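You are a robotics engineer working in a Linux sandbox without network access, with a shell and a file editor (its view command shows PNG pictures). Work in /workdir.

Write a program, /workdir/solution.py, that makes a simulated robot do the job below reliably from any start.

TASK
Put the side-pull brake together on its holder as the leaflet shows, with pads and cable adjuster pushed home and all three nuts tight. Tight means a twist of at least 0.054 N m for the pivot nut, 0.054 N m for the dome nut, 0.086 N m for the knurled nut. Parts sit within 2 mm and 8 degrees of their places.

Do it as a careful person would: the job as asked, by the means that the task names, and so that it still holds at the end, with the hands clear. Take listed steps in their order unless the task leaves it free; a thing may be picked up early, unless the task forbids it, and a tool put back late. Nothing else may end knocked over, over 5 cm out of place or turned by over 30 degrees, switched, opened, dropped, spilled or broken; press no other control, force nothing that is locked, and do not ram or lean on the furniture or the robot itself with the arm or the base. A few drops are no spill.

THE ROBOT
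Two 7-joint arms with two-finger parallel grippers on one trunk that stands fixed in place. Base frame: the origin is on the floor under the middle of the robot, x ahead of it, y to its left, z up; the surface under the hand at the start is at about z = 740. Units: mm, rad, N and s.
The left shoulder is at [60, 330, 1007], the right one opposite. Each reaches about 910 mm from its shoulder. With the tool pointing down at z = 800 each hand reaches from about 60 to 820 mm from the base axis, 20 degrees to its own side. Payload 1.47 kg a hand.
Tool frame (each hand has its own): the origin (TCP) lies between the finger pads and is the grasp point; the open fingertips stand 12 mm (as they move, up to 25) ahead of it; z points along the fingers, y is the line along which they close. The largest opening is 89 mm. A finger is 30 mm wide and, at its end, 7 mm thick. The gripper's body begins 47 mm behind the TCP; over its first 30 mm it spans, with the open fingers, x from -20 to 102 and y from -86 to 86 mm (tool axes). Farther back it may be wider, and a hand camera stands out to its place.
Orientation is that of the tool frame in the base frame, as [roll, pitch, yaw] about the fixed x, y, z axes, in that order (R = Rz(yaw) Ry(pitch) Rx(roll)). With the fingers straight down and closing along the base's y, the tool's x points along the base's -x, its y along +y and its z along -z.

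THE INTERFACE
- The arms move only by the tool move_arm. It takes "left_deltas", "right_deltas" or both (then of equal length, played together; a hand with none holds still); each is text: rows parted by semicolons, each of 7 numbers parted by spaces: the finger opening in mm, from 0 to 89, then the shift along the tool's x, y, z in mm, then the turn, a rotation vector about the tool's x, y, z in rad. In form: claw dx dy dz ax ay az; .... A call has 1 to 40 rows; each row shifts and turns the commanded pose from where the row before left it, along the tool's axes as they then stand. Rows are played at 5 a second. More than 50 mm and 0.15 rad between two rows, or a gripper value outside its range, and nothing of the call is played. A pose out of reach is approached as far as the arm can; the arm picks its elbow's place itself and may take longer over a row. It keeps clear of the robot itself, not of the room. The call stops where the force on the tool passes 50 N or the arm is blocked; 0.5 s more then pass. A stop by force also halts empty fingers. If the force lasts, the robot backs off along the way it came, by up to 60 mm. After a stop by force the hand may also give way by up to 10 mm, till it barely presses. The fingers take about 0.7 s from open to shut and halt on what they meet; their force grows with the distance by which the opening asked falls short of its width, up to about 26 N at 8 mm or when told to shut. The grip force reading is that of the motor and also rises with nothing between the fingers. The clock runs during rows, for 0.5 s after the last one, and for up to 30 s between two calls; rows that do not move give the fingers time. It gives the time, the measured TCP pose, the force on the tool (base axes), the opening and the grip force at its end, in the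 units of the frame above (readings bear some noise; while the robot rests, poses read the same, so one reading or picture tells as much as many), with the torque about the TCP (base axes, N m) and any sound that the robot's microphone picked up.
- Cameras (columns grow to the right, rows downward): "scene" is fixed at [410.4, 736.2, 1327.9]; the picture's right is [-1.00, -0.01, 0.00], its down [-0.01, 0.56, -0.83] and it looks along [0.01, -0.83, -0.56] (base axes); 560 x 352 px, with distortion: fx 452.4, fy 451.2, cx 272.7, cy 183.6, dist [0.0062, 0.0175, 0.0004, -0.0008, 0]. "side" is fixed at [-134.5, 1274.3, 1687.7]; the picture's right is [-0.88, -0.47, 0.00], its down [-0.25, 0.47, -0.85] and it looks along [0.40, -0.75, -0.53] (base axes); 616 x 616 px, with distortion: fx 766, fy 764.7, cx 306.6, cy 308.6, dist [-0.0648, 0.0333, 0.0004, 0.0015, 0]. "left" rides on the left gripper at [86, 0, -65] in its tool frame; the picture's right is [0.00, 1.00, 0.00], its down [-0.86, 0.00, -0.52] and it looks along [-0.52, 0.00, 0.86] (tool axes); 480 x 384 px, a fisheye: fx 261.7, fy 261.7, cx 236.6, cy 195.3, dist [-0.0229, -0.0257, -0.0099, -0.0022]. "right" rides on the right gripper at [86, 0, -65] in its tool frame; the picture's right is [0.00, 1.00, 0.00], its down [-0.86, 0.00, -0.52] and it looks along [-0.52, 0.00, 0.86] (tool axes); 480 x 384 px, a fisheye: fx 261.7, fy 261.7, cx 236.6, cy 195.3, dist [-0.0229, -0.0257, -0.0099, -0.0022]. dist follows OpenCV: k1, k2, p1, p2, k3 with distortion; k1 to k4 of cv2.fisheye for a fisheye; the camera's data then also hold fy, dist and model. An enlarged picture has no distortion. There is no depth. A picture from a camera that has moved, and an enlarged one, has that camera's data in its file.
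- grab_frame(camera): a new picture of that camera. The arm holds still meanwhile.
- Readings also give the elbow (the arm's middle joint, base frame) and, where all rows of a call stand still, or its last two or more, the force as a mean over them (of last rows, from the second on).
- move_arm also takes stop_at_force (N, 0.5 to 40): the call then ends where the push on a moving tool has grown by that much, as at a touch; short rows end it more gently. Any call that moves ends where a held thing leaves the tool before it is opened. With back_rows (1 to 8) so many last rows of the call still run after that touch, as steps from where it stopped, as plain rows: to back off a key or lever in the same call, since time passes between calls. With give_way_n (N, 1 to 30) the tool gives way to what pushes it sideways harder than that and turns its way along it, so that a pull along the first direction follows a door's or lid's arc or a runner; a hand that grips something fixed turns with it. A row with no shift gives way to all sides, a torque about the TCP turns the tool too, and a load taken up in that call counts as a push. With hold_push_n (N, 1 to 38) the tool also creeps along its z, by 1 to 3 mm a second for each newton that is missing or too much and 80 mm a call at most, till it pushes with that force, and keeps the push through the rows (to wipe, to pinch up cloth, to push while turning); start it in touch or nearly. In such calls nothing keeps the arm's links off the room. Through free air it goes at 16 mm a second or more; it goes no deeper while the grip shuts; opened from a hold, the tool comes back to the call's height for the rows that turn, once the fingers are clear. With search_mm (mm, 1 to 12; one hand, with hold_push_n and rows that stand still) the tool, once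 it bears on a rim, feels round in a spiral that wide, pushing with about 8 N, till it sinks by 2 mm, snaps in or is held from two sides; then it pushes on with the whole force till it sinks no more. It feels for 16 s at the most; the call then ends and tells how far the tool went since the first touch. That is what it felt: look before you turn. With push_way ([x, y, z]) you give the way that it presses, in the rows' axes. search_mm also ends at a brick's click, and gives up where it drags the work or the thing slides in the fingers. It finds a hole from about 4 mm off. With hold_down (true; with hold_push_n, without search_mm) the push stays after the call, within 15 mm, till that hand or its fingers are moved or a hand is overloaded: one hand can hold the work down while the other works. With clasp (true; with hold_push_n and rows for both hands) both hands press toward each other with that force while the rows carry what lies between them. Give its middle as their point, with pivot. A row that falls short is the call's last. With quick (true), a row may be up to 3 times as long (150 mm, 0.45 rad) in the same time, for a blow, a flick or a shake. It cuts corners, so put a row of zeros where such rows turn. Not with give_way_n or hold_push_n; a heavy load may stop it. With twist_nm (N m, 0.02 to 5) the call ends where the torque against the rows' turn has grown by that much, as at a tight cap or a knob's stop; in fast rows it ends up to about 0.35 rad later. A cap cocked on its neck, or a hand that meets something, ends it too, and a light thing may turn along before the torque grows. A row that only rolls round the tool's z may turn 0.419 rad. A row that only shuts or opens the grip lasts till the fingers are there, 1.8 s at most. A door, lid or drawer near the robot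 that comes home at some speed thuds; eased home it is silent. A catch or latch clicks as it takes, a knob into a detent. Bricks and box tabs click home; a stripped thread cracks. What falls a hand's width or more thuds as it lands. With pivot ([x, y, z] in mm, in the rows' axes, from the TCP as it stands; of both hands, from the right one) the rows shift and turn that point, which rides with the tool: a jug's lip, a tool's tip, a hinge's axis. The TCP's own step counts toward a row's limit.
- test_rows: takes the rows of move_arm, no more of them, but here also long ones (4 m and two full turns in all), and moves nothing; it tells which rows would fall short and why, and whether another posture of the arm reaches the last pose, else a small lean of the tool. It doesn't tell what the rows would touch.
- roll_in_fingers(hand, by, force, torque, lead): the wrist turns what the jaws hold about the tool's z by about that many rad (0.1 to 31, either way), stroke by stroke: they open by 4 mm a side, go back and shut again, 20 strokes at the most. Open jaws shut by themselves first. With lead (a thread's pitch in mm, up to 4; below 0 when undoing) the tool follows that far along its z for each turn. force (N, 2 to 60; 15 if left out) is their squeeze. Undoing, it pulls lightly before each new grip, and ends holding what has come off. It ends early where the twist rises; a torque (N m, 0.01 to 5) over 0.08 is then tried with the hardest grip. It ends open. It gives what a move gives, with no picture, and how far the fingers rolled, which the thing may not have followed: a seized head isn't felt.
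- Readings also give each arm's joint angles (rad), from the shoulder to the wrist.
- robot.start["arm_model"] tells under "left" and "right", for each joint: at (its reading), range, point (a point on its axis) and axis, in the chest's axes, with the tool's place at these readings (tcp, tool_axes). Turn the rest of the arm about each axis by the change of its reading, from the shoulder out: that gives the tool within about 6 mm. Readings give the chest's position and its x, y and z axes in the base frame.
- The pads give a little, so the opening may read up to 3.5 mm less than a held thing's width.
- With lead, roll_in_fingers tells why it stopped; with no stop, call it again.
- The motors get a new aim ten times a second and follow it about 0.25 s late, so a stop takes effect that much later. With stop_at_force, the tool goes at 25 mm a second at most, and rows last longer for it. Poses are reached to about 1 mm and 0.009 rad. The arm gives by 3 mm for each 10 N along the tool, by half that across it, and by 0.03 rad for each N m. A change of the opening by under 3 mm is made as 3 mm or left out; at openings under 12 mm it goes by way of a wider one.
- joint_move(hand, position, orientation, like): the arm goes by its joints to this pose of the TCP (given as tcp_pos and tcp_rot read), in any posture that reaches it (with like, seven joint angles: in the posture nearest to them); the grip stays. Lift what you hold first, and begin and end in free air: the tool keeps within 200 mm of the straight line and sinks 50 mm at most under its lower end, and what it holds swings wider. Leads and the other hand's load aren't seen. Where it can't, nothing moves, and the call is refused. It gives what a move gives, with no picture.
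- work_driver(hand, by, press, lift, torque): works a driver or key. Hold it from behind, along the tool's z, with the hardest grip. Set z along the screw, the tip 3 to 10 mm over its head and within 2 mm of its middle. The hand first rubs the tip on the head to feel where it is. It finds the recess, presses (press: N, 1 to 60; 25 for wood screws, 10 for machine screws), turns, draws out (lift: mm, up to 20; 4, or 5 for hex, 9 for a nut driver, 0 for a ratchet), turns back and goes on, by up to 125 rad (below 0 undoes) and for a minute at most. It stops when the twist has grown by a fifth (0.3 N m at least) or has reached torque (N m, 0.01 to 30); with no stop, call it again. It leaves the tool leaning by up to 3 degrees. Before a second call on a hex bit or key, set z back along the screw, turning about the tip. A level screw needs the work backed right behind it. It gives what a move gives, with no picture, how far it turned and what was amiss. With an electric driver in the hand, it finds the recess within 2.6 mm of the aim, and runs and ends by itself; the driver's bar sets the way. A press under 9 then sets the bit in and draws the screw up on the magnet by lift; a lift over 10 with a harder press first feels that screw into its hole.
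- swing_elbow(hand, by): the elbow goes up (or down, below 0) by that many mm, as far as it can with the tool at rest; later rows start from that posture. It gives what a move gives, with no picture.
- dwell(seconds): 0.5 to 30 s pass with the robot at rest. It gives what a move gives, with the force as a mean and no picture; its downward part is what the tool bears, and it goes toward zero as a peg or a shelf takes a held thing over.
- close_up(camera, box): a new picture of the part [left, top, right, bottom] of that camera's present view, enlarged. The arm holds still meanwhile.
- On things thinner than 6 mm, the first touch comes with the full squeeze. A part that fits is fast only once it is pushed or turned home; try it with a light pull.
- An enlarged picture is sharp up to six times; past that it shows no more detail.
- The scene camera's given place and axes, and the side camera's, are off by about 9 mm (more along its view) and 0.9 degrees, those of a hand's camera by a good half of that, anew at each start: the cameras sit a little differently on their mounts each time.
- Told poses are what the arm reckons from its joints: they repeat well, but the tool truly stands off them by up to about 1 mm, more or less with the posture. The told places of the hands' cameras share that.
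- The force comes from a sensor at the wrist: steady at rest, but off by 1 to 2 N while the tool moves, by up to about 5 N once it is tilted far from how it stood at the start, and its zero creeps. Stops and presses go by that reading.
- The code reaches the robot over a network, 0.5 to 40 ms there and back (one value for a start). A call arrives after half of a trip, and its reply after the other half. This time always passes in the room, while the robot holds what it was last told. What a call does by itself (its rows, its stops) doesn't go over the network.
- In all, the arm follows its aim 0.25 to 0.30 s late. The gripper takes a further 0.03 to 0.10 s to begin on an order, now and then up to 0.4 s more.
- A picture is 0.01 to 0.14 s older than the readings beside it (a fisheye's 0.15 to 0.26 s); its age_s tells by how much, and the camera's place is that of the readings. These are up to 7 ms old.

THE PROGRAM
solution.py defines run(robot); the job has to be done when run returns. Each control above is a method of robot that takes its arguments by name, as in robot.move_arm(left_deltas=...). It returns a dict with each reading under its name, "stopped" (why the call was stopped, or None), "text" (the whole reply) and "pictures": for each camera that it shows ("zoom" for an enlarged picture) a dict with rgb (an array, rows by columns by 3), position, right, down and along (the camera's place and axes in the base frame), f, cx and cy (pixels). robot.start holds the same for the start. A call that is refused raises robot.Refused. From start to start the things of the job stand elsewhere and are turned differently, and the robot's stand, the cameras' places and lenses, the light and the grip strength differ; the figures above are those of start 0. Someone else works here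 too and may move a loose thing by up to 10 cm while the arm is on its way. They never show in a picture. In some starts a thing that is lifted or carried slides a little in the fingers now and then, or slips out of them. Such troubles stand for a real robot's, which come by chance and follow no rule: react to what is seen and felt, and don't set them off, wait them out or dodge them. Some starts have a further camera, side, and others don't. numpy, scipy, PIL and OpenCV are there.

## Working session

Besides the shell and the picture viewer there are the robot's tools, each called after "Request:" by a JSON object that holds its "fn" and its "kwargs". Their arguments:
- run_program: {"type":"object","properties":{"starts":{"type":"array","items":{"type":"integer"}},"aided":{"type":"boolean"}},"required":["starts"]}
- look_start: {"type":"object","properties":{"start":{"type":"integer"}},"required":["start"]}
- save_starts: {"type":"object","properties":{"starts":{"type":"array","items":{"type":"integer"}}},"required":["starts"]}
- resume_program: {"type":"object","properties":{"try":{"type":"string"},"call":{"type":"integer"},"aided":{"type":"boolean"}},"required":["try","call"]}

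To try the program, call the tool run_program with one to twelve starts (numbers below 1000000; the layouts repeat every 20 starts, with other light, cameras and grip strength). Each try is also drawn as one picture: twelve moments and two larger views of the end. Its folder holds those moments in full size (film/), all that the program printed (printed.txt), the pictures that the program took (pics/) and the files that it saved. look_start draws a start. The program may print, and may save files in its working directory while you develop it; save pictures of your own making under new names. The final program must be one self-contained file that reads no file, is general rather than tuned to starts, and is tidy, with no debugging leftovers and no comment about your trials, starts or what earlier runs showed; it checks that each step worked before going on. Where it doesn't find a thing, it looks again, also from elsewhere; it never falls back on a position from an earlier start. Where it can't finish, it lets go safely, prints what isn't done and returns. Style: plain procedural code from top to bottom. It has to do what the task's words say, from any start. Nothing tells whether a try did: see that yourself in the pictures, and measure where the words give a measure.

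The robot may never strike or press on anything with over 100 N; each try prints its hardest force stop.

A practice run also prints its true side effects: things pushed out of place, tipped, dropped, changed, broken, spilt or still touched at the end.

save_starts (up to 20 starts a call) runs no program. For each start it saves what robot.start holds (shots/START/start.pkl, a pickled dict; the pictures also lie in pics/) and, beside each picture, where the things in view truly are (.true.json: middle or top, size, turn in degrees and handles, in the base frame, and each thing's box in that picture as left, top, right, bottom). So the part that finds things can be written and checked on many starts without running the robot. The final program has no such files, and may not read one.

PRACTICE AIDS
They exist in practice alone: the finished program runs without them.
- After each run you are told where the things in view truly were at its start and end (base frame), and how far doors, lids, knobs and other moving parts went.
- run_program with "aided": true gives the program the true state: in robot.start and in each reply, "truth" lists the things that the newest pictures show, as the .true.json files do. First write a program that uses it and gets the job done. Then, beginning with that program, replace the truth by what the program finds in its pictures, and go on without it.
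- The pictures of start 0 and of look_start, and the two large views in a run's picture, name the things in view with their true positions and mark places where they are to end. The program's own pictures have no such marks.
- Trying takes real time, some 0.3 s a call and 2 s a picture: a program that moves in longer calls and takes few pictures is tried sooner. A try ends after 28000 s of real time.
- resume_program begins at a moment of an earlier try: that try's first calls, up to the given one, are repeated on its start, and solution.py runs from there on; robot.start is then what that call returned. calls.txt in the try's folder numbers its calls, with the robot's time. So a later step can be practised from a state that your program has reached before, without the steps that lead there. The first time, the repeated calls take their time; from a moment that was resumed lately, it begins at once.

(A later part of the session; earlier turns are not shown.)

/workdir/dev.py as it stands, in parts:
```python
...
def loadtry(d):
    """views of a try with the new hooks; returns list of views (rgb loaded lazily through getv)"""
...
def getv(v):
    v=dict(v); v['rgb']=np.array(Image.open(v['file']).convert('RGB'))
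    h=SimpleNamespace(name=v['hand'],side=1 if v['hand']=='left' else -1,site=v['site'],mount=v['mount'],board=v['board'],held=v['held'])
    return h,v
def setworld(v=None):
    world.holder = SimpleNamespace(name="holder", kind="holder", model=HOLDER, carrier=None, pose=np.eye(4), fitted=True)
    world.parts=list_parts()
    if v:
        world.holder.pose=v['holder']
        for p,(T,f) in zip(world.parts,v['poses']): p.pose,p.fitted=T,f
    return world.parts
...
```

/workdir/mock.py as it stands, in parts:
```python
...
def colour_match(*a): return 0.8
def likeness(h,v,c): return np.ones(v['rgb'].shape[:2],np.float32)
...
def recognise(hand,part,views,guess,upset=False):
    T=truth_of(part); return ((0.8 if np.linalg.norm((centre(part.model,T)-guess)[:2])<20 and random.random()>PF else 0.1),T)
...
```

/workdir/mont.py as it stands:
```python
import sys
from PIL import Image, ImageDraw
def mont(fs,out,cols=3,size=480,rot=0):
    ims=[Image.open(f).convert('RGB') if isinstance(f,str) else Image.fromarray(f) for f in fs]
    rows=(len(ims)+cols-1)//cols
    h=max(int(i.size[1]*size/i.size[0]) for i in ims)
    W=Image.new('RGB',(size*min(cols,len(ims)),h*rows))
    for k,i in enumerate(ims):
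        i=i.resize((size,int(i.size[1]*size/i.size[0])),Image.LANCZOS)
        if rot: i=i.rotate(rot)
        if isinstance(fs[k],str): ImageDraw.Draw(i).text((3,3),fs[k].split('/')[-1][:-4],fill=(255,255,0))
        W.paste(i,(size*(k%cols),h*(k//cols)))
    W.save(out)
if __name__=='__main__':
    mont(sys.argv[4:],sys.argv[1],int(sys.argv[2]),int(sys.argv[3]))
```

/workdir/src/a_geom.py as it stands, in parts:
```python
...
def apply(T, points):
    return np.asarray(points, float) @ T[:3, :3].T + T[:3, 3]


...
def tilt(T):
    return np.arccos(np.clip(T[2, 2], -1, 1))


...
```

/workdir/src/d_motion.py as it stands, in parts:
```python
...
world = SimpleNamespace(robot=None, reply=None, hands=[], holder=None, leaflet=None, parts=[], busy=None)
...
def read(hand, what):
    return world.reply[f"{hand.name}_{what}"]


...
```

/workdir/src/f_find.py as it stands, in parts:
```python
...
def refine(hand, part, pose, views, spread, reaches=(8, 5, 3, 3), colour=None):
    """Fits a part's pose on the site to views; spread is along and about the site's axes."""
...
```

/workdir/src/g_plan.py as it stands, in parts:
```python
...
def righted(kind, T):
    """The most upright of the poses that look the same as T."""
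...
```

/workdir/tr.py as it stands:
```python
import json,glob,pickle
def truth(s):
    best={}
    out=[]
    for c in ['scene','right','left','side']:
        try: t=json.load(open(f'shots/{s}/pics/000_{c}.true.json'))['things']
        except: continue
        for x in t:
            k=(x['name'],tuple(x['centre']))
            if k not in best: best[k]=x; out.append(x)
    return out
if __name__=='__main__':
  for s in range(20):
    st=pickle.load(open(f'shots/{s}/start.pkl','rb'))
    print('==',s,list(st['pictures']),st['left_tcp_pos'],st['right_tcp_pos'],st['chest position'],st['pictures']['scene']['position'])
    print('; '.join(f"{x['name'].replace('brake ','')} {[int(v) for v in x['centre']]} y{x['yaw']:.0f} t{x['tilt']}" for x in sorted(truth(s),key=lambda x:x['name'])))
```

```bash
cd /workdir && awk '/DONE cable washer/{f=1} f' runs/027_start25/log.txt | cut -c1-130 | grep -v "^[0-9]* holder" | awk '/fine/{printf " %s", $3; next} {printf "\n%s", $0}' | head -70; for s in 27 32; do echo; echo == $s; awk '/DONE cable washer/{f=1} f' runs/027_start$s/log.txt | cut -c1-100 | grep -v "^[0-9]* holder" | awk '/fine/{printf " %s", $3; next} {printf "\n%s", $0}' | tail -28; done
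```

```text
1045 DONE cable washer
1045 REAL 3197 cpu 52
1051 PLAN fitting_plans knurled nut right 2.7 24 [ 0.   0.  26.8] yaws -2.24 -1.56 leans [0. 0.] z 42.0 unreachable 0
1056 hover knurled nut 0.75 [-0.  -0.3  0. ] 94
1062 reached False [-0.04  0.1  -0.58] [-0.4  0.1  0.6]
1063 closed 15.9 16 27.5 [-0.5  0.   0.5]
1068 held knurled nut [-0.55  0.05 -0.  ] [ 0.  -0.4  0. ] 0.83 95
1070 above [ 0.87  0.03 -3.24]
1073 slide False -0.35 [ 0.2 -1.3 -0.4]
1073 entry [-0.07  0.11  3.35] [-0.4 -1.2  0. ]
1076 slide True 3.95 [ 0.  -0.4  0.4]
1078 slide True 3.95 [ 0.1 -0.2  0.5]
1078 range -4.6 -0.1
1085 stroke False 0.0 5.0 [0.7 1.3 0.1] 0.0 15.9 
1086   pull 2 [ 0.3  0.3 -1. ] [-3.7 57.  75.7]
1087   pull 3.5 [-0.7 -0.5 -1.6] [-3.2 56.8 77. ]
1088   pull 5 [-0.3 -0.2 -2.7] [-3.5 56.6 78.6]
1089 ENGAGED knurled nut False
1096 stroke False 3.0 4.4 [0.2 0.8 0. ] -0.01 15.9 
1103 stroke True 7.5 3.3 [-0.2  0.4  0.3] -0.02 15.6 ['stopped in row 12 (right hand): the torque grew by the amount asked; the co -0.01 0.0 -0.01 -0.01 0.0
1115 stroke False 11.6 2.8 [0.  0.2 0. ] -0.02 15.9 
1123 stroke False 16.0 2.2 [ 0.6  0.2 -0.5] -0.02 15.9 
1131 stroke False 20.5 1.6 [0.1 0.3 0.2] -0.01 15.6 
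1135 stroke False 25.0 1.2 [ 0.4  0.2 -0.2] -0.02 15.9 
1139 stroke True 26.2 1.2 [-0.2  0.6 -0.2] -0.03 15.9 ['stopped in row 4 (right hand): the torque grew by the amount asked; the co 0.0 0.0 -0.01 0.0
1147 stroke True 27.5 1.1 [-0.1 -0.4 -0.2] 0.0 15.9 ['stopped in row 4 (right hand): the torque grew by the amount asked; the comm -0.01 0.0 0.0 -0.01 -0.01
1157 stroke False 28.0 0.9 [-0.1  0.1 -0.1] -0.01 15.6 
1162 stroke False 29.2 0.5 [-0.1  0.1 -0.3] -0.02 15.9 
1168 stroke False 30.3 0.5 [ 0.5  0.2 -0.2] 0.01 15.9 
1173 stroke False 31.5 0.3 [ 0.3  0.1 -0.2] -0.01 15.9 
1177 stroke True 32.7 -0.1 [0.2 0.3 0.1] -0.02 15.9 ['stopped in row 4 (right hand): the torque grew by the amount asked; the comm 0.0 -0.01 -0.01 0.0 0.0
1184 stroke True 33.2 0.4 [ 0.2  0.5 -0.4] 0.01 15.9 ['stopped in row 3 (right hand): the torque grew by the amount asked; the com 0.0 -0.01 0.0 0.01 -0.02
1192 stroke True 33.7 0.3 [-0.6  0.2  0.5] -0.01 15.9 ['stopped in row 4 (right hand): the torque grew by the amount asked; the co -0.01 -0.01 0.0 0.0 0.01
1200 stroke True 34.2 0.4 [-0.1  0.6  0.3] 0.0 15.9 ['stopped in row 4 (right hand): the torque grew by the amount asked; the comm -0.01 0.01 0.0 0.0 0.01
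1210 stroke False 34.7 -0.1 [ 0.4 -0.3 -0.4] 0.0 15.9 
1213 stroke True 35.9 -0.3 [ 0.1  0.2 -0.3] -0.01 15.9 ['stopped in row 3 (right hand): the torque grew by the amount asked; the c 0.01 0.01 -0.01 0.0 -0.01
1222 stroke False 36.4 -0.2 [ 0.2  0.3 -0.5] -0.02 15.6 
1228 stroke True 37.6 -0.6 [-0.9  0.  -0.3] -0.05 15.6 ['stopped in row 9 (right hand): the torque grew by the amount asked; the c 0.04 0.04 0.02 0.07 0.13 0.06 0.12
1239 stroke True 38.9 -0.1 [-1.9 -0.4  0.2] -0.1 15.6 ['stopped in row 3 (right hand): the torque grew by the amount asked; the co 0.06 0.08 0.1 0.07 0.06 0.08 0.08 0.05 0.07 0.06 0.1 0.08 0.12 0.09
1256 stroke False 39.6 -0.2 [ 0.2  0.6 -0.4] 0.08 15.9 
1262 stroke False 40.8 -0.3 [ 0.5  0.1 -0.2] 0.13 15.9 
1265 stroke True 42.0 0.1 [-2.5  0.3  0.4] -0.12 15.9 ['stopped in row 3 (right hand): the torque grew by the amount asked; the co 0.05 0.06 0.07 0.07 0.08 0.08 0.1 0.09 0.1 0.08 0.08 0.12 0.1 0.1
1278 TIGHT knurled nut 0.14 turns 6.79 0.1
1282 seat knurled nut 0.81 [ 0.46  0.75 -0.38] [-0.3 -0.2 -0.1] 96
1282 DONE knurled nut
1287 brake [0.31 0.64]
1291 REAL 4323 cpu 56
== 27
1179 stroke False 2.8 4.6 [0.2 0.6 1.2] 0.01 15.6 
1186 stroke True 7.3 3.8 [-0.6  0.5  0.9] 0.01 15.9 ['stopped in row 10 (left hand): the torque grew 0.04 0.04 0.02 0.04 0.02
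1197 stroke False 10.2 3.4 [-0.5  1.9  1.4] 0.01 15.9 
1205 stroke False 14.7 2.6 [0.1 0.7 1.9] 0.01 15.9 
1211 stroke True 19.2 2.1 [0.  0.4 1.2] 0.01 15.9 ['stopped in row 5 (left hand): the torque grew by 0.04 0.03 0.03 0.03 0.03
1222 stroke False 20.1 1.7 [0.2 0.7 1.1] 0.04 15.6 
1227 stroke False 24.6 1.6 [0.  0.6 1. ] 0.04 15.6 
1231 stroke True 25.7 1.4 [-0.6  0.3  1.4] 0.0 15.9 ['stopped in row 4 (left hand): the torque grew  0.03 0.03 0.03 0.02 0.01
1239 stroke False 26.5 1.2 [ 0.5 -2.4  0.7] 0.03 15.6 
1243 stroke False 27.6 1.1 [0.1 0.4 1.2] 0.02 15.9 
1248 stroke False 28.6 0.9 [0.1 0.5 0.6] 0.03 15.9 
1253 stroke False 29.7 0.7 [0.3 0.4 1.1] 0.03 15.9 
1258 stroke False 30.8 0.5 [ 0.  -0.5  0.7] 0.04 15.6 
1264 stroke True 31.9 0.4 [ 0.2 -0.3  0.6] 0.03 15.9 ['stopped in row 9 (left hand): the torque grew 0.02 0.03 0.02
1272 stroke False 33.1 0.1 [ 0.1 -2.5  0.6] 0.04 15.9 
1277 stroke False 34.2 0.0 [ 0.5 -2.   0.6] 0.04 15.9 
1281 stroke True 35.2 0.2 [-0.3  0.9  0.7] 0.01 15.9 ['stopped in row 5 (left hand): the torque grew 0.03 0.03 0.04 0.02 0.04
1290 stroke False 35.8 -0.2 [-0.3 -2.   0.7] 0.02 15.9 
1295 stroke True 36.9 -0.2 [-0.7 -0.4  0.7] -0.01 15.9 ['stopped in row 7 (left hand): the torque gr 0.07 0.1 0.07 0.05 0.07 0.06 0.11 0.07 0.08 0.1 0.1
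1310 stroke True 38.1 0.2 [-2.   1.2  2. ] -0.05 15.6 ['stopped in row 6 (left hand): the torque gre 0.12 0.1 0.12 0.12 0.1 0.09 0.1 0.12 0.12 0.14 0.13 0.12 0.11 0.09
1328 stroke False 39.2 -0.1 [0.1 0.3 0.6] 0.1 15.9 
1333 stroke False 40.2 -0.3 [-0.2  0.4  1. ] 0.09 15.9 
1336 stroke True 41.3 -0.3 [-2.   0.1  1.3] -0.05 15.6 ['stopped in row 3 (left hand): the torque gr 0.14 0.17 0.15 0.11 0.07 0.1 0.1 0.08 0.1 0.1 0.11 0.07 0.12 0.09
1350 TIGHT knurled nut 0.15 turns 6.68 -0.3
1354 seat knurled nut 0.83 [ 0.21  0.14 -0.04] [-0.  -0.1 -2.4] 104
1354 DONE knurled nut
1358 brake [0.34 0.53]
1362 REAL 4585 cpu 75
== 32
1394 stroke False 50.4 -0.2 [2.1 0.8 0.2] 0.09 15.8 
1406 stroke False 54.9 -0.1 [ 1.4  0.4 -0.1] 0.07 15.8 
1411 stroke True 59.3 -0.3 [-0.4  0.1  0.2] -0.02 15.8 ['stopped in row 3 (right hand): the torque g 0.05 0.08 0.04 0.09 0.05 0.09 0.05 0.1 0.11 0.11 0.03 0.03 0.02 0.04
1435 stroke False 60.1 -0.3 [1.1 0.  0.1] 0.09 15.8 
1446 stroke False 64.5 -0.2 [2.8 0.6 0.2] 0.12 15.8 
1458 stroke False 69.0 -0.2 [ 0.4 -0.1  0.1] 0.1 15.8 
1462 TROUBLE the knurled nut does not come tight
1470 REAL 4879 cpu 89
1472 seat knurled nut 0.73 [0.77 0.07 0.43] [ 0.1 -0.1  2. ] 113
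1477 PLAN fitting_plans knurled nut left 2.4 24 [ 0.   0.  26.8] yaws 2.64 2.87 leans [0. 0.] z 42.0
1488 reached False [-0.46  0.16  0.77] [ 1.4  0.4 -0.1]
1490 closed 15.5 16 27.3 [ 1.5  0.5 -0.1]
1490 range 0.1 4.6
1491 stroke True 0.0 -0.2 [-1.   0.  -0.2] -0.02 15.5 ['stopped in row 3 (left hand): the torque gre 0.11 0.12 0.12 0.12 0.08 0.05 0.05 0.08 0.09 0.12 0.09 0.11 0.1 0.11
1505   pull 2 [-0.6  2.1 -0.9] [-4.5 55.3 70.2]
1506   pull 3.5 [-0.4  0.  -1.1] [-4.5 55.2 71.9]
1507   pull 5 [-0.1 -0.5 -2. ] [-4.7 55.1 72.8]
1508 ENGAGED knurled nut False
1518 stroke False 0.7 -0.1 [-1.6  1.   0.5] 0.12 15.8 
1524 stroke True 5.2 -0.2 [-1.5  1.3  0.8] -0.06 15.8 ['stopped in row 5 (left hand): the torque gre 0.12 0.1 0.11 0.12 0.15 0.11 0.12 0.06 0.08 0.05 0.06 0.08 0.11 0.09
1547 stroke False 6.2 -0.2 [-0.9  0.5  0.2] 0.13 15.8 
1558 stroke False 10.6 -0.1 [0.  0.3 0. ] 0.1 15.8 
1565 stroke True 15.1 -0.7 [-1.7  0.7  0.6] -0.07 15.8 ['stopped in row 9 (left hand): the torque gr 0.07 0.05 0.1 0.1 0.1 0.11 0.12 0.12 0.06 0.12 0.11 0.09 0.08 0.05
1578 TIGHT knurled nut 0.13 turns 2.65 -0.7
1582 seat knurled nut 0.85 [ 0.43 -0.1  -0.5 ] [-0.  -0.2 -0.2] 115
1582 DONE knurled nut
1586 brake [0.6  0.18]
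1590 REAL 5390 cpu 91
```

```bash
cd /workdir && cat dev.py && cat t18.py && cat t19.py && grep -E "examined|found|blobs black" runs/029_start43/log.txt | cut -c1-220 | head -30
```

```text
import pickle,json,glob,sys
for _f in sorted(glob.glob('/workdir/src/[a-y]_*.py')): exec(compile(open(_f).read(),_f,'exec'))
from PIL import Image
from mont import mont
np.set_printoptions(precision=2,suppress=True,linewidth=160)
def told(z):
    R=np.c_[z['right'],z['down'],z['along']]; u,_,v=np.linalg.svd(R)
    return frame(z['position'],u@v)
def loadv(f):
    z=json.load(open(f+'.json')); z['rgb']=np.array(Image.open(f+'.png').convert('RGB')); z['told']=told(z); z['cam']=z['told']; return z
def loadp(f):
    P=pickle.load(open(f,'rb'))
    for z in P: z['told']=told(z); z['cam']=z['told']
    return P
def draw(view,items,scale=1,img=None,crop=False):
    im=cv2.resize(view['rgb'],None,fx=scale,fy=scale,interpolation=cv2.INTER_CUBIC) if img is None else img
    U=[]
    for it in items:
        model,T=it[:2]; covers=it[2] if len(it)>2 else ()
        uv=outline(view,model,T,covers,4/scale)[1]; U.append(uv)
        for u in uv:
            x,y=np.round((u+0.5)*scale-0.5).astype(int); im[y:y+1,x:x+1]=(0,255,0)
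            if scale==1: im[y:y+1,x:x+2]=(0,255,0)
    if crop:
        U=np.concatenate(U)*scale; lo=U.min(0);hi=U.max(0);c=(lo+hi)/2;r=(hi-lo).max()/2+15
        im=cv2.getRectSubPix(im,(int(2*r),int(2*r)),(float(int(c[0]))+.5,float(int(c[1]))+.5))
    return im
def fitshape(build,p0,ps,sights,q0,qs,reaches=(10,7,5,4,3,3,3),spacing=4,verbose=True):
    """joint fit of shape params p (dict of arrays) and pose params q; sights(q)->[(view,key,T,covers)], build(p)->{key:model}"""
    keys=list(p0); sizes=[np.size(p0[k]) for k in keys]
    flat=lambda d:np.concatenate([np.broadcast_to(np.array(d[k],float),np.shape(p0[k])).ravel() for k in keys])
    def un(v):
        o={};i=0
        for k,n in zip(keys,sizes): o[k]=v[i:i+n].reshape(np.shape(p0[k])) if np.ndim(p0[k]) else v[i]; i+=n
        return o
    x0=np.r_[flat(p0),q0]; sp=np.r_[flat({k:ps.get(k,ps.get('*',1.0)) for k in keys}),qs]; n=sum(sizes); x=x0.copy()
    for reach in reaches:
        M=build(un(x[:n])); found=[]
        for view,key,T,covers in sights(x[n:]):
            pts,uv,nr,rim,(ei,sh)=outline(view,M[key],T,covers,spacing)
            off,cl=find_edges(view,uv,nr,reach) if len(uv) else (np.zeros(0),np.zeros(0))
            found.append((ei,sh,nr,(uv*nr).sum(1)+off,cl))
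        cl=np.concatenate([f[4] for f in found])
        def misses(x,M=None):
            M=M or build(un(x[:n])); o=[]
            for (view,key,T,_),(ei,sh,nr,t,_) in zip(sights(x[n:]),found):
                e=M[key]['edges'][ei]; o.append((project(view,apply(T,e[:,0]+(e[:,1]-e[:,0])*sh[:,None]))*nr).sum(1)-t)
            return np.concatenate(o)
        m=misses(x,M)
        J=np.stack([(misses(x+1e-4*sp*d,M if i>=n else None)-m)*1e4 if sp[i]>1e-5 else 0*m for i,d in enumerate(np.eye(len(x)))],1)
        st=np.zeros(len(x))
        for w in (0.6*reach,0.4*reach,0.25*reach,0.25*reach):
            W=0.1*cl/(1+((m+J@st)/w)**2)**2
            st=-np.linalg.solve((J.T*W)@J+np.eye(len(x)),(J.T*W)@m+(x-x0)/np.maximum(sp,1e-9))
        x=x+st*sp; r=m+J@st
        if verbose: print(reach,'quality %.3f'%np.mean(cl*np.exp(-.5*(r/1.2)**2)),'med %.2f'%np.median(np.abs(r[cl>.5])),len(r))
    return un(x[:n]),x[n:]
def show(p):
    for k,v in p.items(): print(k,'=',np.round(v,2).tolist())
def rect(view,T,half,n=480,grid=2):
    g=(np.arange(n)+.5)/n*2*half-half; xx,yy=np.meshgrid(g,-g)
    uv=project(view,apply(T,np.stack([xx,yy,0*xx],-1))).astype(np.float32)
    im=cv2.remap(view['rgb'],uv,None,cv2.INTER_CUBIC)
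    if grid:
      for a in np.arange(-(half//grid)*grid,half,grid):
        for b in np.arange(-(half//grid)*grid,half,grid):
            i=int((half-b)/2/half*n); j=int((a+half)/2/half*n)
            im[i:i+2,j:j+2]=(255,0,255) if a==0 or b==0 else (0,255,0)
    return im
def loadrun(d):
    D=pickle.load(open(d+'/views.pkl','rb'))
    for v in D['views']: v['rgb']=cv2.imdecode(v.pop('jpg'),1)
    return D['views'],D['extra']
def loadtry(d):
    """views of a try with the new hooks; returns list of views (rgb loaded lazily through getv)"""
    V=[]; f=open(d+'/views.pk','rb')
    while True:
        try: V.append(pickle.load(f))
        except EOFError: break
    F=sorted(glob.glob(d+'/pics/*_zoom.png'),key=lambda s:int(s.split('/')[-1].split('_')[0]))
    for v,p in zip(V,F): v['file']=p
    assert len(V)==len(F),(len(V),len(F))
    return V
def getv(v):
    v=dict(v); v['rgb']=np.array(Image.open(v['file']).convert('RGB'))
    h=SimpleNamespace(name=v['hand'],side=1 if v['hand']=='left' else -1,site=v['site'],mount=v['mount'],board=v['board'],held=v['held'])
    return h,v
def setworld(v=None):
    world.holder = SimpleNamespace(name="holder", kind="holder", model=HOLDER, carrier=None, pose=np.eye(4), fitted=True)
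    world.parts=list_parts()
    if v:
        world.holder.pose=v['holder']
        for p,(T,f) in zip(world.parts,v['poses']): p.pose,p.fitted=T,f
    return world.parts
def loadstate(f):
    d=pickle.load(open(sorted(glob.glob(f))[0],'rb'))
    world.hands,world.parts,world.busy,world.holder,world.leaflet=d['hands'],d['parts'],d['busy'],d['holder'],d.get('leaflet')
    for p in world.parts+[world.holder]: p.model=MODELS[p.kind]
    return world.parts
def sheet(d,idx,out='pics/a.png',cols=4,size=400):
    V=loadtry(d); ims=[]
    for i in idx:
        im=np.array(Image.open(V[i]['file']).convert('RGB').resize((size,size),Image.LANCZOS)); cv2.putText(im,str(i),(4,16),0,0.55,(255,255,0),2); ims.append(im)
    mont(ims,out,cols,size)
exec(open('dev.py').read())
from tr import truth
import re
N={'spacer':'pivot spacer','red':'red brake arm','silver':'silver brake arm','pad':'brake pad','knurled':'knurled nut'}
for d in sorted(glob.glob(sys.argv[1] if len(sys.argv)>1 else 'runs/029*')+glob.glob(sys.argv[2] if len(sys.argv)>2 else 'runs/030*')):
    s=int(d.split('start')[1]); L=open(d+'/log.txt').read()
    cal=re.findall(r'calibrated (\w+) (\d) .*\] ([\d.]+) \[',L)
    if not glob.glob(d+'/state_00*'): print(s,'FAILED',cal); continue
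    P=loadstate(d+'/state_00*'); T=truth(s%20); out=[]
    for p in P:
        if p.kind in N:
            if p.pose is None: out.append(p.kind+' MISSING'); continue
            c=apply(world.hands[0].site,centre(p.model,p.pose))
            t=min((t for t in T if t['name']==N[p.kind]),key=lambda t:np.linalg.norm(c-t['centre']))
            out.append(f"{p.kind} {np.linalg.norm(c-t['centre']):.1f} t{np.degrees(tilt(p.pose)):.0f}/{t['tilt']:.0f}")
    print(s,[c[1:] for c in cal],'leaf',world.leaflet is not None,'tr',L.count('TROUBLE'),'|',' | '.join(out))
exec(open('dev.py').read())
ims=[]
for d,idx in (('030_start51',range(13,21)),('027_start30',range(0,4))):
    V=loadtry('runs/'+d)
    for i in idx:
        h,v=getv(V[i]); c=chroma(v['rgb']); blue=c[...,1]+c[...,2]<-0.25
        im=v['rgb'].copy(); e=cv2.Canny(blue.astype(np.uint8)*255,50,100)>0; im[cv2.dilate(e.astype(np.uint8),np.ones((2,2)))>0]=(0,255,0)
        im=cv2.resize(im,(400,400),interpolation=cv2.INTER_AREA); cv2.putText(im,f'{d[-2:]}:{i} {spot_holder(v,767) is not None}',(4,16),0,0.55,(255,255,0),2); ims.append(im)
mont(ims,'pics/a.png',4,400)
72 examined right [-135.  -26.    5.] [('knurled', 0.86)] 27
72   found knurled nut [449.1 -95.6 752.3] 0
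72 blobs black [(0.9, array([-106.,   67.])), (0.89, array([114., 125.])), (0.87, array([113., 119.])), (0.85, array([-106.,   55.]))]
85 examined right [-106.   67.    5.] [('pad', 0.88), ('spacer', 0.36)] 29
85   found red arm's pad [471.1 -11.8 769.3] 0
85 blobs black [(0.89, array([114., 125.])), (0.87, array([113., 119.])), (0.82, array([-204.,  192.])), (0.79, array([-203.,  193.]))]
104 examined left [114. 125.   5.] [('pad', 0.22), ('spacer', 0.58)] 31
110 examined left [114. 125.   5.] [('pad', 0.2), ('spacer', 0.39)] 32
110 blobs black [(0.82, array([-204.,  192.])), (0.79, array([-203.,  193.])), (0.78, array([-203.,  197.])), (0.75, array([-203.,  197.]))]
126 examined left [-204.  192.    5.] [('pad', 0.66), ('spacer', 0.24)] 34
126   found silver arm's pad [382.  124.9 761.4] 0
126 blobs black [(0.59, array([-172., -139.])), (0.44, array([-189.,  193.])), (0.44, array([-191.,  199.])), (0.42, array([ -7., 253.]))]
144 examined right [-172. -139.    5.] [('spacer', 0.0)] 36
144 blobs black [(0.44, array([-189.,  193.])), (0.44, array([-191.,  199.])), (0.42, array([ -7., 253.])), (0.38, array([   7., -207.]))]
157 examined left [-189.  193.    5.] [('spacer', 0.3)] 38
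171 examined right [-122. -158.    5.] [('silver', 0.7)] 40
171   found silver arm [ 445.2 -212.8  756.8] 23
186 examined right [  63. -189.    5.] [('red', 0.75)] 42
186   found red arm [ 623.4 -240.9  766.4] 0
```

```bash
cd /workdir && cat > t20.py <<'E'
exec(open('dev.py').read())
ims=[]
for d,idx in (('029_start43',(30,31,32)),('030_start59',(40,41,42)),('027_start30',(39,40,41))):
    V=loadtry('runs/'+d)
    for i in idx:
        h,v=getv(V[i]); im=cv2.resize(v['rgb'],(300,300),interpolation=cv2.INTER_AREA)
        l=cv2.resize((likeness(h,v,'black')*255).astype(np.uint8),(300,300))
        ims+=[im,np.dstack([l]*3)]
mont(ims,'pics/a.png',6,300)
E
python3 t20.py
```

```text
(no output)
```

View /workdir/pics/a.png

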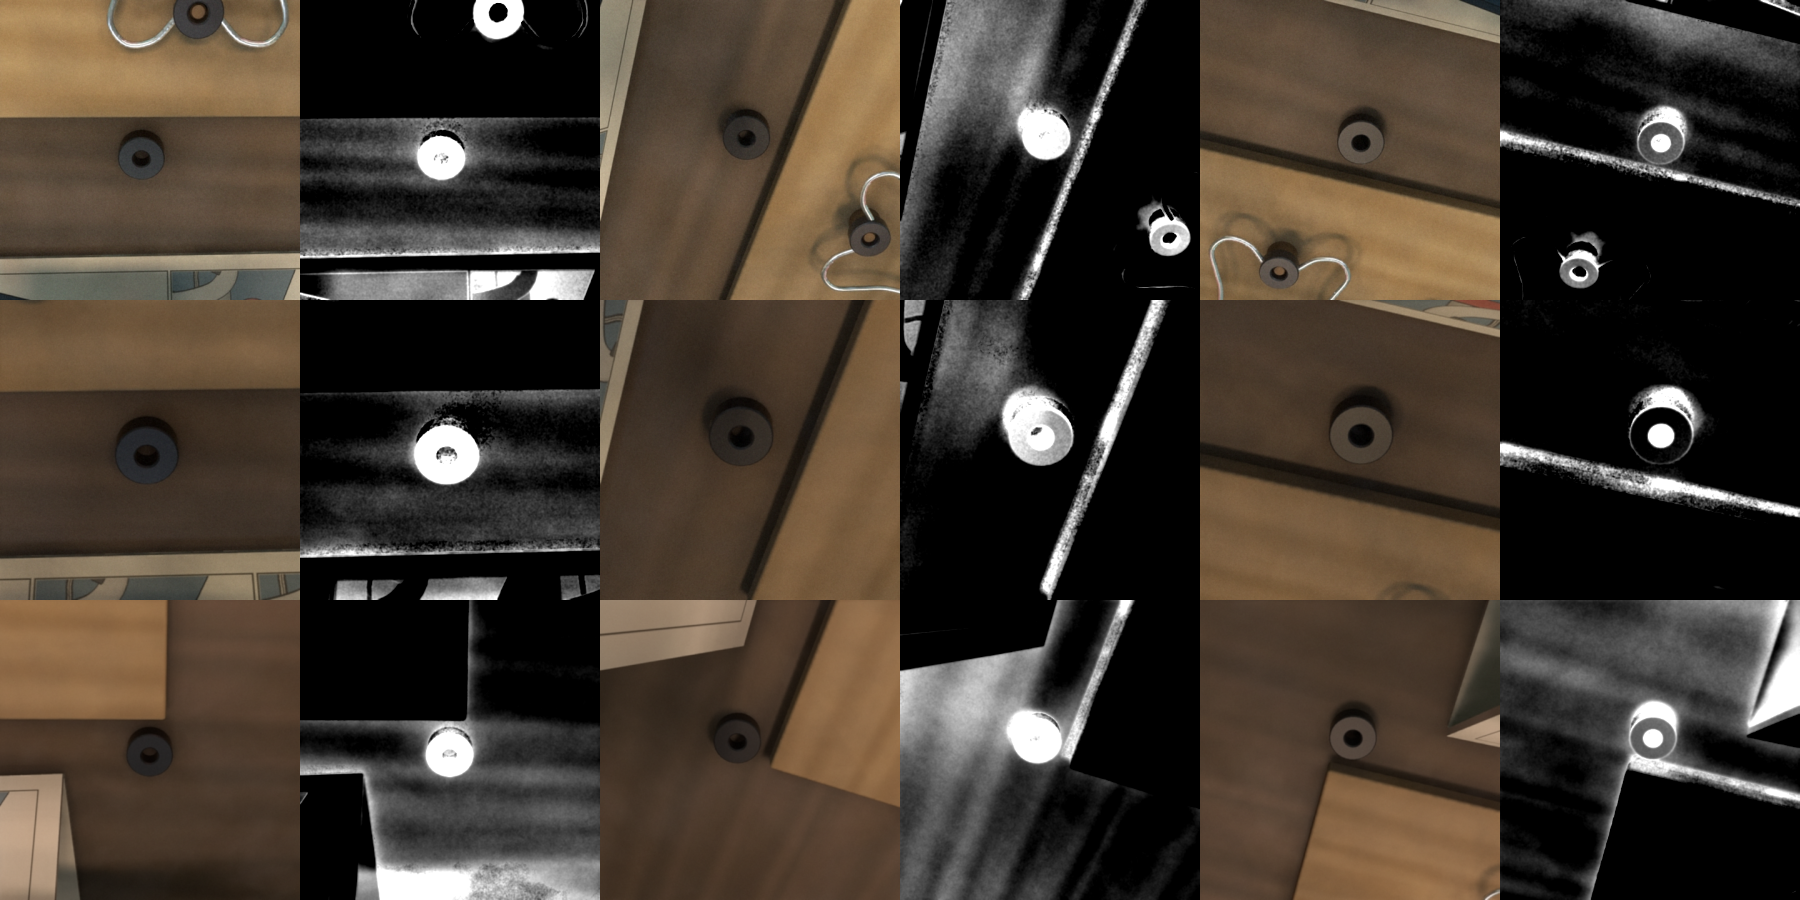

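```bash
cd /workdir && cat > t21.py <<'E'
exec(open('dev.py').read())
from tr import truth
import re
N={'spacer':'pivot spacer','red':'red brake arm','silver':'silver brake arm','pad':'brake pad','knurled':'knurled nut'}
for d in sorted(glob.glob('runs/029*')+glob.glob('runs/030*')+['runs/027_start30']):
    s=int(d.split('start')[1]); T=truth(s%20); V=loadtry(d); prev=None
    for m in re.finditer(r'examined (\w+) \[(.*?)\] \[(.*)\] (\d+)',open(d+'/log.txt').read()):
        place=np.array(m[2].split(),float); n=int(m[4]); kinds=re.findall(r"'(\w+)'",m[3])
        k=3 if prev is not None and prev==(n-1,m[2]) else 2; prev=(n,m[2])
        if 'spacer' not in kinds: continue
        P=setworld(V[n]); world.leaflet=None; hv=[getv(V[i]) for i in range(n-k+1,n+1)]; h=hv[0][0]; views=[v for _,v in hv]
        near=min(T,key=lambda t:np.linalg.norm(apply(h.site,place)-t['centre'])); dist=np.linalg.norm(apply(h.site,place)-near['centre'])
        score,pose=recognise(h,P[0],views,place)
        if pose is None: continue
        q=[refine(h,P[0],pose,[v],np.full(6,1e-3),(3,))[1] for v in views]; c=[colour_match(h,P[0],pose,[v]) for v in views]
        print(s,n,near['name'][:12] if dist<25 else '-',place[:2],'%.2f'%score,'q',np.round(q,2),'c',np.round(c,2),'t%.0f'%np.degrees(tilt(righted('spacer',pose))),flush=True)
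E
time python3 t21.py | sort -k3,3 | cut -c1-120
```

```text
30 101 - [ 49. -33.] 0.19 q [0.21 0.28] c [0.02 0.43] t85
30 104 - [106. -67.] 0.15 q [0.07 0.17] c [0.09 0.28] t88
30 106 - [104. 185.] 0.25 q [0.11 0.52] c [0.03 0.39] t89
30 115 - [-243.  -95.] 0.18 q [0.24 0.13] c [0.28 0.13] t57
30 128 - [-243.   22.] 0.20 q [0.11 0.27] c [0.15 0.48] t87
30 130 - [-245.  327.] 0.14 q [0.14 0.1 ] c [0.11 0.2 ] t90
30 132 - [-243.  150.] 0.27 q [0.1  0.52] c [0.23 0.3 ] t78
30 140 - [ 105. -196.] 0.15 q [0.13 0.24] c [0.01 0.35] t87
30 142 - [ 48. -28.] 0.19 q [0.25 0.41] c [0.01 0.31] t83
30 144 - [ 105. -118.] 0.16 q [0.08 0.22] c [0.04 0.31] t86
30 146 - [-162. -251.] 0.15 q [0.11 0.15] c [0.02 0.31] t49
30 148 - [-247.  -16.] 0.16 q [0.18 0.12] c [0.29 0.07] t5
30 157 - [ 48. -31.] 0.23 q [0.2 0.5] c [0.01 0.4 ] t83
30 165 - [-245. -227.] 0.18 q [0.17 0.28] c [0.13 0.17] t86
30 167 - [-241.  -96.] 0.19 q [0.25 0.13] c [0.3  0.17] t58
30 171 - [-184. -227.] 0.18 q [0.19 0.14] c [0.18 0.28] t44
30 192 - [ 48. -28.] 0.19 q [0.24 0.38] c [0.01 0.34] t83
30 194 - [ 105. -196.] 0.15 q [0.18 0.23] c [0.02 0.29] t89
30 196 - [-170. -250.] 0.14 q [0.14 0.2 ] c [0.04 0.29] t89
30 198 - [105. -93.] 0.16 q [0.07 0.22] c [0.05 0.29] t87
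30 200 - [ 105. -119.] 0.10 q [0.11 0.11] c [0.03 0.28] t89
30 209 - [ 48. -32.] 0.26 q [0.21 0.54] c [0.01 0.49] t83
30 211 - [107. 175.] 0.25 q [0.1  0.51] c [0.1  0.36] t88
30 215 - [121. 169.] 0.26 q [0.1  0.43] c [0.19 0.34] t87
30 222 - [-243.  -94.] 0.19 q [0.2  0.12] c [0.26 0.22] t55
30 228 - [-186. -226.] 0.18 q [0.17 0.15] c [0.21 0.31] t42
30 249 - [ 48. -29.] 0.18 q [0.09 0.38] c [0.01 0.33] t84
30 251 - [-187. -223.] 0.19 q [0.19 0.15] c [0.21 0.33] t86
30 253 - [-170. -249.] 0.17 q [0.13 0.18] c [0.04 0.31] t89
30 257 - [ 104. -196.] 0.15 q [0.15 0.24] c [0.01 0.34] t89
30 266 - [ 49. -30.] 0.25 q [0.21 0.5 ] c [0.01 0.47] t83
30 275 - [-243.  -96.] 0.20 q [0.22 0.14] c [0.23 0.21] t51
30 300 - [ 48. -27.] 0.18 q [0.14 0.34] c [0.01 0.34] t84
30 306 - [ 104. -197.] 0.15 q [0.15 0.16] c [0.02 0.34] t89
30 317 - [ 48. -29.] 0.23 q [0.22 0.49] c [0.01 0.42] t83
30 47 - [-243.  -96.] 0.18 q [0.19 0.16] c [0.2  0.15] t52
30 57 - [-243.  -95.] 0.20 q [0.33 0.13] c [0.28 0.1 ] t59
30 63 - [-172. -252.] 0.17 q [0.15 0.18] c [0.02 0.31] t90
30 72 - [-242.   21.] 0.20 q [0.11 0.25] c [0.24 0.51] t89
30 78 - [115. 139.] 0.21 q [0.11 0.51] c [0.06 0.26] t86
30 84 - [ 105. -196.] 0.15 q [0.17 0.26] c [0.01 0.31] t89
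30 86 - [ 48. -27.] 0.16 q [0.11 0.37] c [0.01 0.28] t83
30 88 - [-163. -252.] 0.16 q [0.11 0.16] c [0.01 0.33] t47
59 44 - [-244.  200.] 0.21 q [0.09 0.42] c [-0.    0.38] t83
59 46 - [-243.   69.] 0.19 q [0.09 0.51] c [-0.01  0.35] t84
30 38 brake pad [ 72. -51.] 0.43 q [0.51 0.16] c [0.48 0.55] t90
30 43 brake pad [ 26. -94.] 0.39 q [0.22 0.38] c [0.53 0.53] t86
40 29 brake pad [-92.  71.] 0.34 q [0.25 0.24] c [0.49 0.49] t49
41 29 brake pad [-112.  -41.] 0.40 q [0.2  0.52] c [0.55 0.47] t89
42 29 brake pad [-9. 91.] 0.38 q [0.57 0.17] c [0.45 0.42] t90
43 29 brake pad [-106.   67.] 0.36 q [0.22 0.26] c [0.52 0.55] t49
43 34 brake pad [-204.  192.] 0.24 q [0.22 0.18] c [0.41 0.18] t47
43 38 brake pad [-189.  193.] 0.29 q [0.12 0.53] c [0.18 0.42] t84
46 29 brake pad [-204.   50.] 0.37 q [0.29 0.31] c [0.5  0.37] t84
47 29 brake pad [-200.  164.] 0.24 q [0.17 0.19] c [0.31 0.31] t45
47 30 brake pad [-200.  164.] 0.25 q [0.18 0.25 0.17] c [0.28 0.23 0.43] t50
47 32 brake pad [-112.   70.] 0.39 q [0.34 0.32] c [0.49 0.45] t82
48 29 brake pad [-200.   47.] 0.33 q [0.21 0.49] c [0.46 0.29] t89
48 31 brake pad [86. 63.] 0.40 q [0.3  0.36] c [0.49 0.46] t89
49 29 brake pad [-151.  -50.] 0.36 q [0.4  0.16] c [0.48 0.52] t87
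49 31 brake pad [-102.   74.] 0.34 q [0.31 0.16] c [0.5  0.53] t89
51 35 brake pad [-213.  174.] 0.33 q [0.21 0.35] c [0.38 0.46] t89
51 36 brake pad [-213.  174.] 0.30 q [0.21 0.34 0.12] c [0.38 0.46 0.45] t90
51 38 brake pad [-119.  129.] 0.35 q [0.22 0.2 ] c [0.55 0.57] t47
52 29 brake pad [72.  9.] 0.38 q [0.2 0.4] c [0.52 0.43] t86
52 31 brake pad [-135.  261.] 0.30 q [0.17 0.42] c [0.33 0.31] t88
53 29 brake pad [-54.  97.] 0.40 q [0.17 0.52] c [0.46 0.52] t90
53 31 brake pad [-205.  178.] 0.32 q [0.19 0.39] c [0.4  0.33] t85
55 29 brake pad [-196.   -4.] 0.35 q [0.2  0.48] c [0.41 0.4 ] t88
56 29 brake pad [-136.   96.] 0.37 q [0.23 0.3 ] c [0.57 0.47] t47
56 31 brake pad [-97. 265.] 0.30 q [0.17 0.59] c [0.26 0.27] t90
56 32 brake pad [-97. 265.] 0.29 q [0.16 0.55 0.21] c [0.27 0.27 0.34] t90
58 29 brake pad [-135.   95.] 0.41 q [0.33 0.38] c [0.54 0.42] t88
59 37 brake pad [-146.   37.] 0.37 q [0.3  0.23] c [0.5  0.52] t88
59 39 brake pad [92. 79.] 0.35 q [0.31 0.26] c [0.43 0.44] t90
30 125 pivot spacer [111. 234.] 0.44 q [0.69 0.54] c [0.31 0.31] t4
30 126 pivot spacer [111. 234.] 0.27 q [0.66 0.11 0.32] c [0.3  0.26 0.22] t2
30 154 pivot spacer [116. 232.] 0.34 q [0.53 0.4 ] c [0.27 0.21] t5
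30 155 pivot spacer [116. 232.] 0.26 q [0.49 0.14 0.34] c [0.26 0.18 0.25] t1
30 177 pivot spacer [111. 240.] 0.44 q [0.63 0.43] c [0.35 0.37] t5
30 178 pivot spacer [111. 240.] 0.28 q [0.7  0.15 0.16] c [0.34 0.3  0.15] t1
30 206 pivot spacer [116. 238.] 0.53 q [0.74 0.54] c [0.43 0.46] t3
30 207 pivot spacer [116. 238.] 0.32 q [0.68 0.13 0.31] c [0.39 0.38 0.28] t1
30 234 pivot spacer [110. 240.] 0.53 q [0.71 0.6 ] c [0.48 0.38] t2
30 235 pivot spacer [110. 240.] 0.30 q [0.5  0.13 0.33] c [0.48 0.27 0.22] t3
30 263 pivot spacer [117. 238.] 0.55 q [0.68 0.68] c [0.46 0.44] t2
30 264 pivot spacer [117. 238.] 0.33 q [0.45 0.13 0.34] c [0.45 0.38 0.37] t1
30 287 pivot spacer [110. 240.] 0.57 q [0.7  0.66] c [0.51 0.44] t2
30 288 pivot spacer [110. 240.] 0.33 q [0.68 0.12 0.31] c [0.46 0.32 0.26] t1
30 314 pivot spacer [116. 238.] 0.41 q [0.47 0.23] c [0.5 0.4] t41
30 315 pivot spacer [116. 238.] 0.33 q [0.65 0.13 0.31] c [0.36 0.36 0.32] t1
30 40 pivot spacer [110. 240.] 0.50 q [0.75 0.64] c [0.37 0.36] t3
30 41 pivot spacer [110. 240.] 0.30 q [0.62 0.16 0.35] c [0.33 0.25 0.28] t2
30 69 pivot spacer [110. 240.] 0.40 q [0.66 0.46] c [0.27 0.31] t4
30 70 pivot spacer [110. 240.] 0.28 q [0.51 0.11 0.35] c [0.28 0.21 0.29] t2
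30 98 pivot spacer [117. 233.] 0.50 q [0.73 0.63] c [0.4  0.32] t1
30 99 pivot spacer [117. 233.] 0.31 q [0.71 0.13 0.31] c [0.35 0.28 0.29] t0
40 31 pivot spacer [ 41. 243.] 0.54 q [0.8  0.28] c [0.64 0.54] t1
40 32 pivot spacer [ 41. 243.] 0.54 q [0.21 0.67 0.79] c [0.6  0.69 0.48] t3
41 31 pivot spacer [ 31. 232.] 0.74 q [0.8  0.66] c [0.73 0.76] t2
42 31 pivot spacer [100. 139.] 0.71 q [0.8  0.69] c [0.75 0.59] t1
43 31 pivot spacer [114. 125.] 0.58 q [0.76 0.63] c [0.4  0.57] t3
43 32 pivot spacer [114. 125.] 0.38 q [0.56 0.35 0.25] c [0.55 0.43 0.1 ] t46
44 29 pivot spacer [ 68. 232.] 0.74 q [0.76 0.77] c [0.76 0.68] t1
45 29 pivot spacer [ 35. 251.] 0.74 q [0.82 0.74] c [0.78 0.6 ] t52
46 31 pivot spacer [108. 165.] 0.63 q [0.81 0.7 ] c [0.65 0.41] t1
47 34 pivot spacer [106. 148.] 0.62 q [0.84 0.59] c [0.8  0.25] t90
48 33 pivot spacer [ 85. 194.] 0.73 q [0.75 0.69] c [0.74 0.74] t1
49 33 pivot spacer [ 80. 235.] 0.69 q [0.62 0.69] c [0.71 0.76] t2
51 40 pivot spacer [ 36. 255.] 0.61 q [0.8  0.83] c [0.36 0.54] t90
51 41 pivot spacer [ 36. 255.] 0.58 q [0.76 0.83 0.64] c [0.36 0.54 0.41] t90
52 33 pivot spacer [107.  19.] 0.50 q [0.78 0.47] c [0.52 0.26] t90
52 34 pivot spacer [107.  19.] 0.50 q [0.49 0.63 0.73] c [0.54 0.25 0.42] t90
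53 33 pivot spacer [183. 238.] 0.68 q [0.8  0.65] c [0.69 0.59] t1
55 31 pivot spacer [107. 145.] 0.64 q [0.81 0.68] c [0.61 0.49] t90
56 34 pivot spacer [ 60. -86.] 0.73 q [0.8  0.68] c [0.72 0.72] t0
58 31 pivot spacer [ 42. 212.] 0.79 q [0.88 0.77] c [0.73 0.79] t1
59 41 pivot spacer [116. 191.] 0.56 q [0.6  0.54] c [0.56 0.52] t5
59 42 pivot spacer [116. 191.] 0.35 q [0.54 0.17 0.32] c [0.6  0.47 0.33] t3
real	0m56.191s
user	0m54.931s
sys	0m1.172s
```

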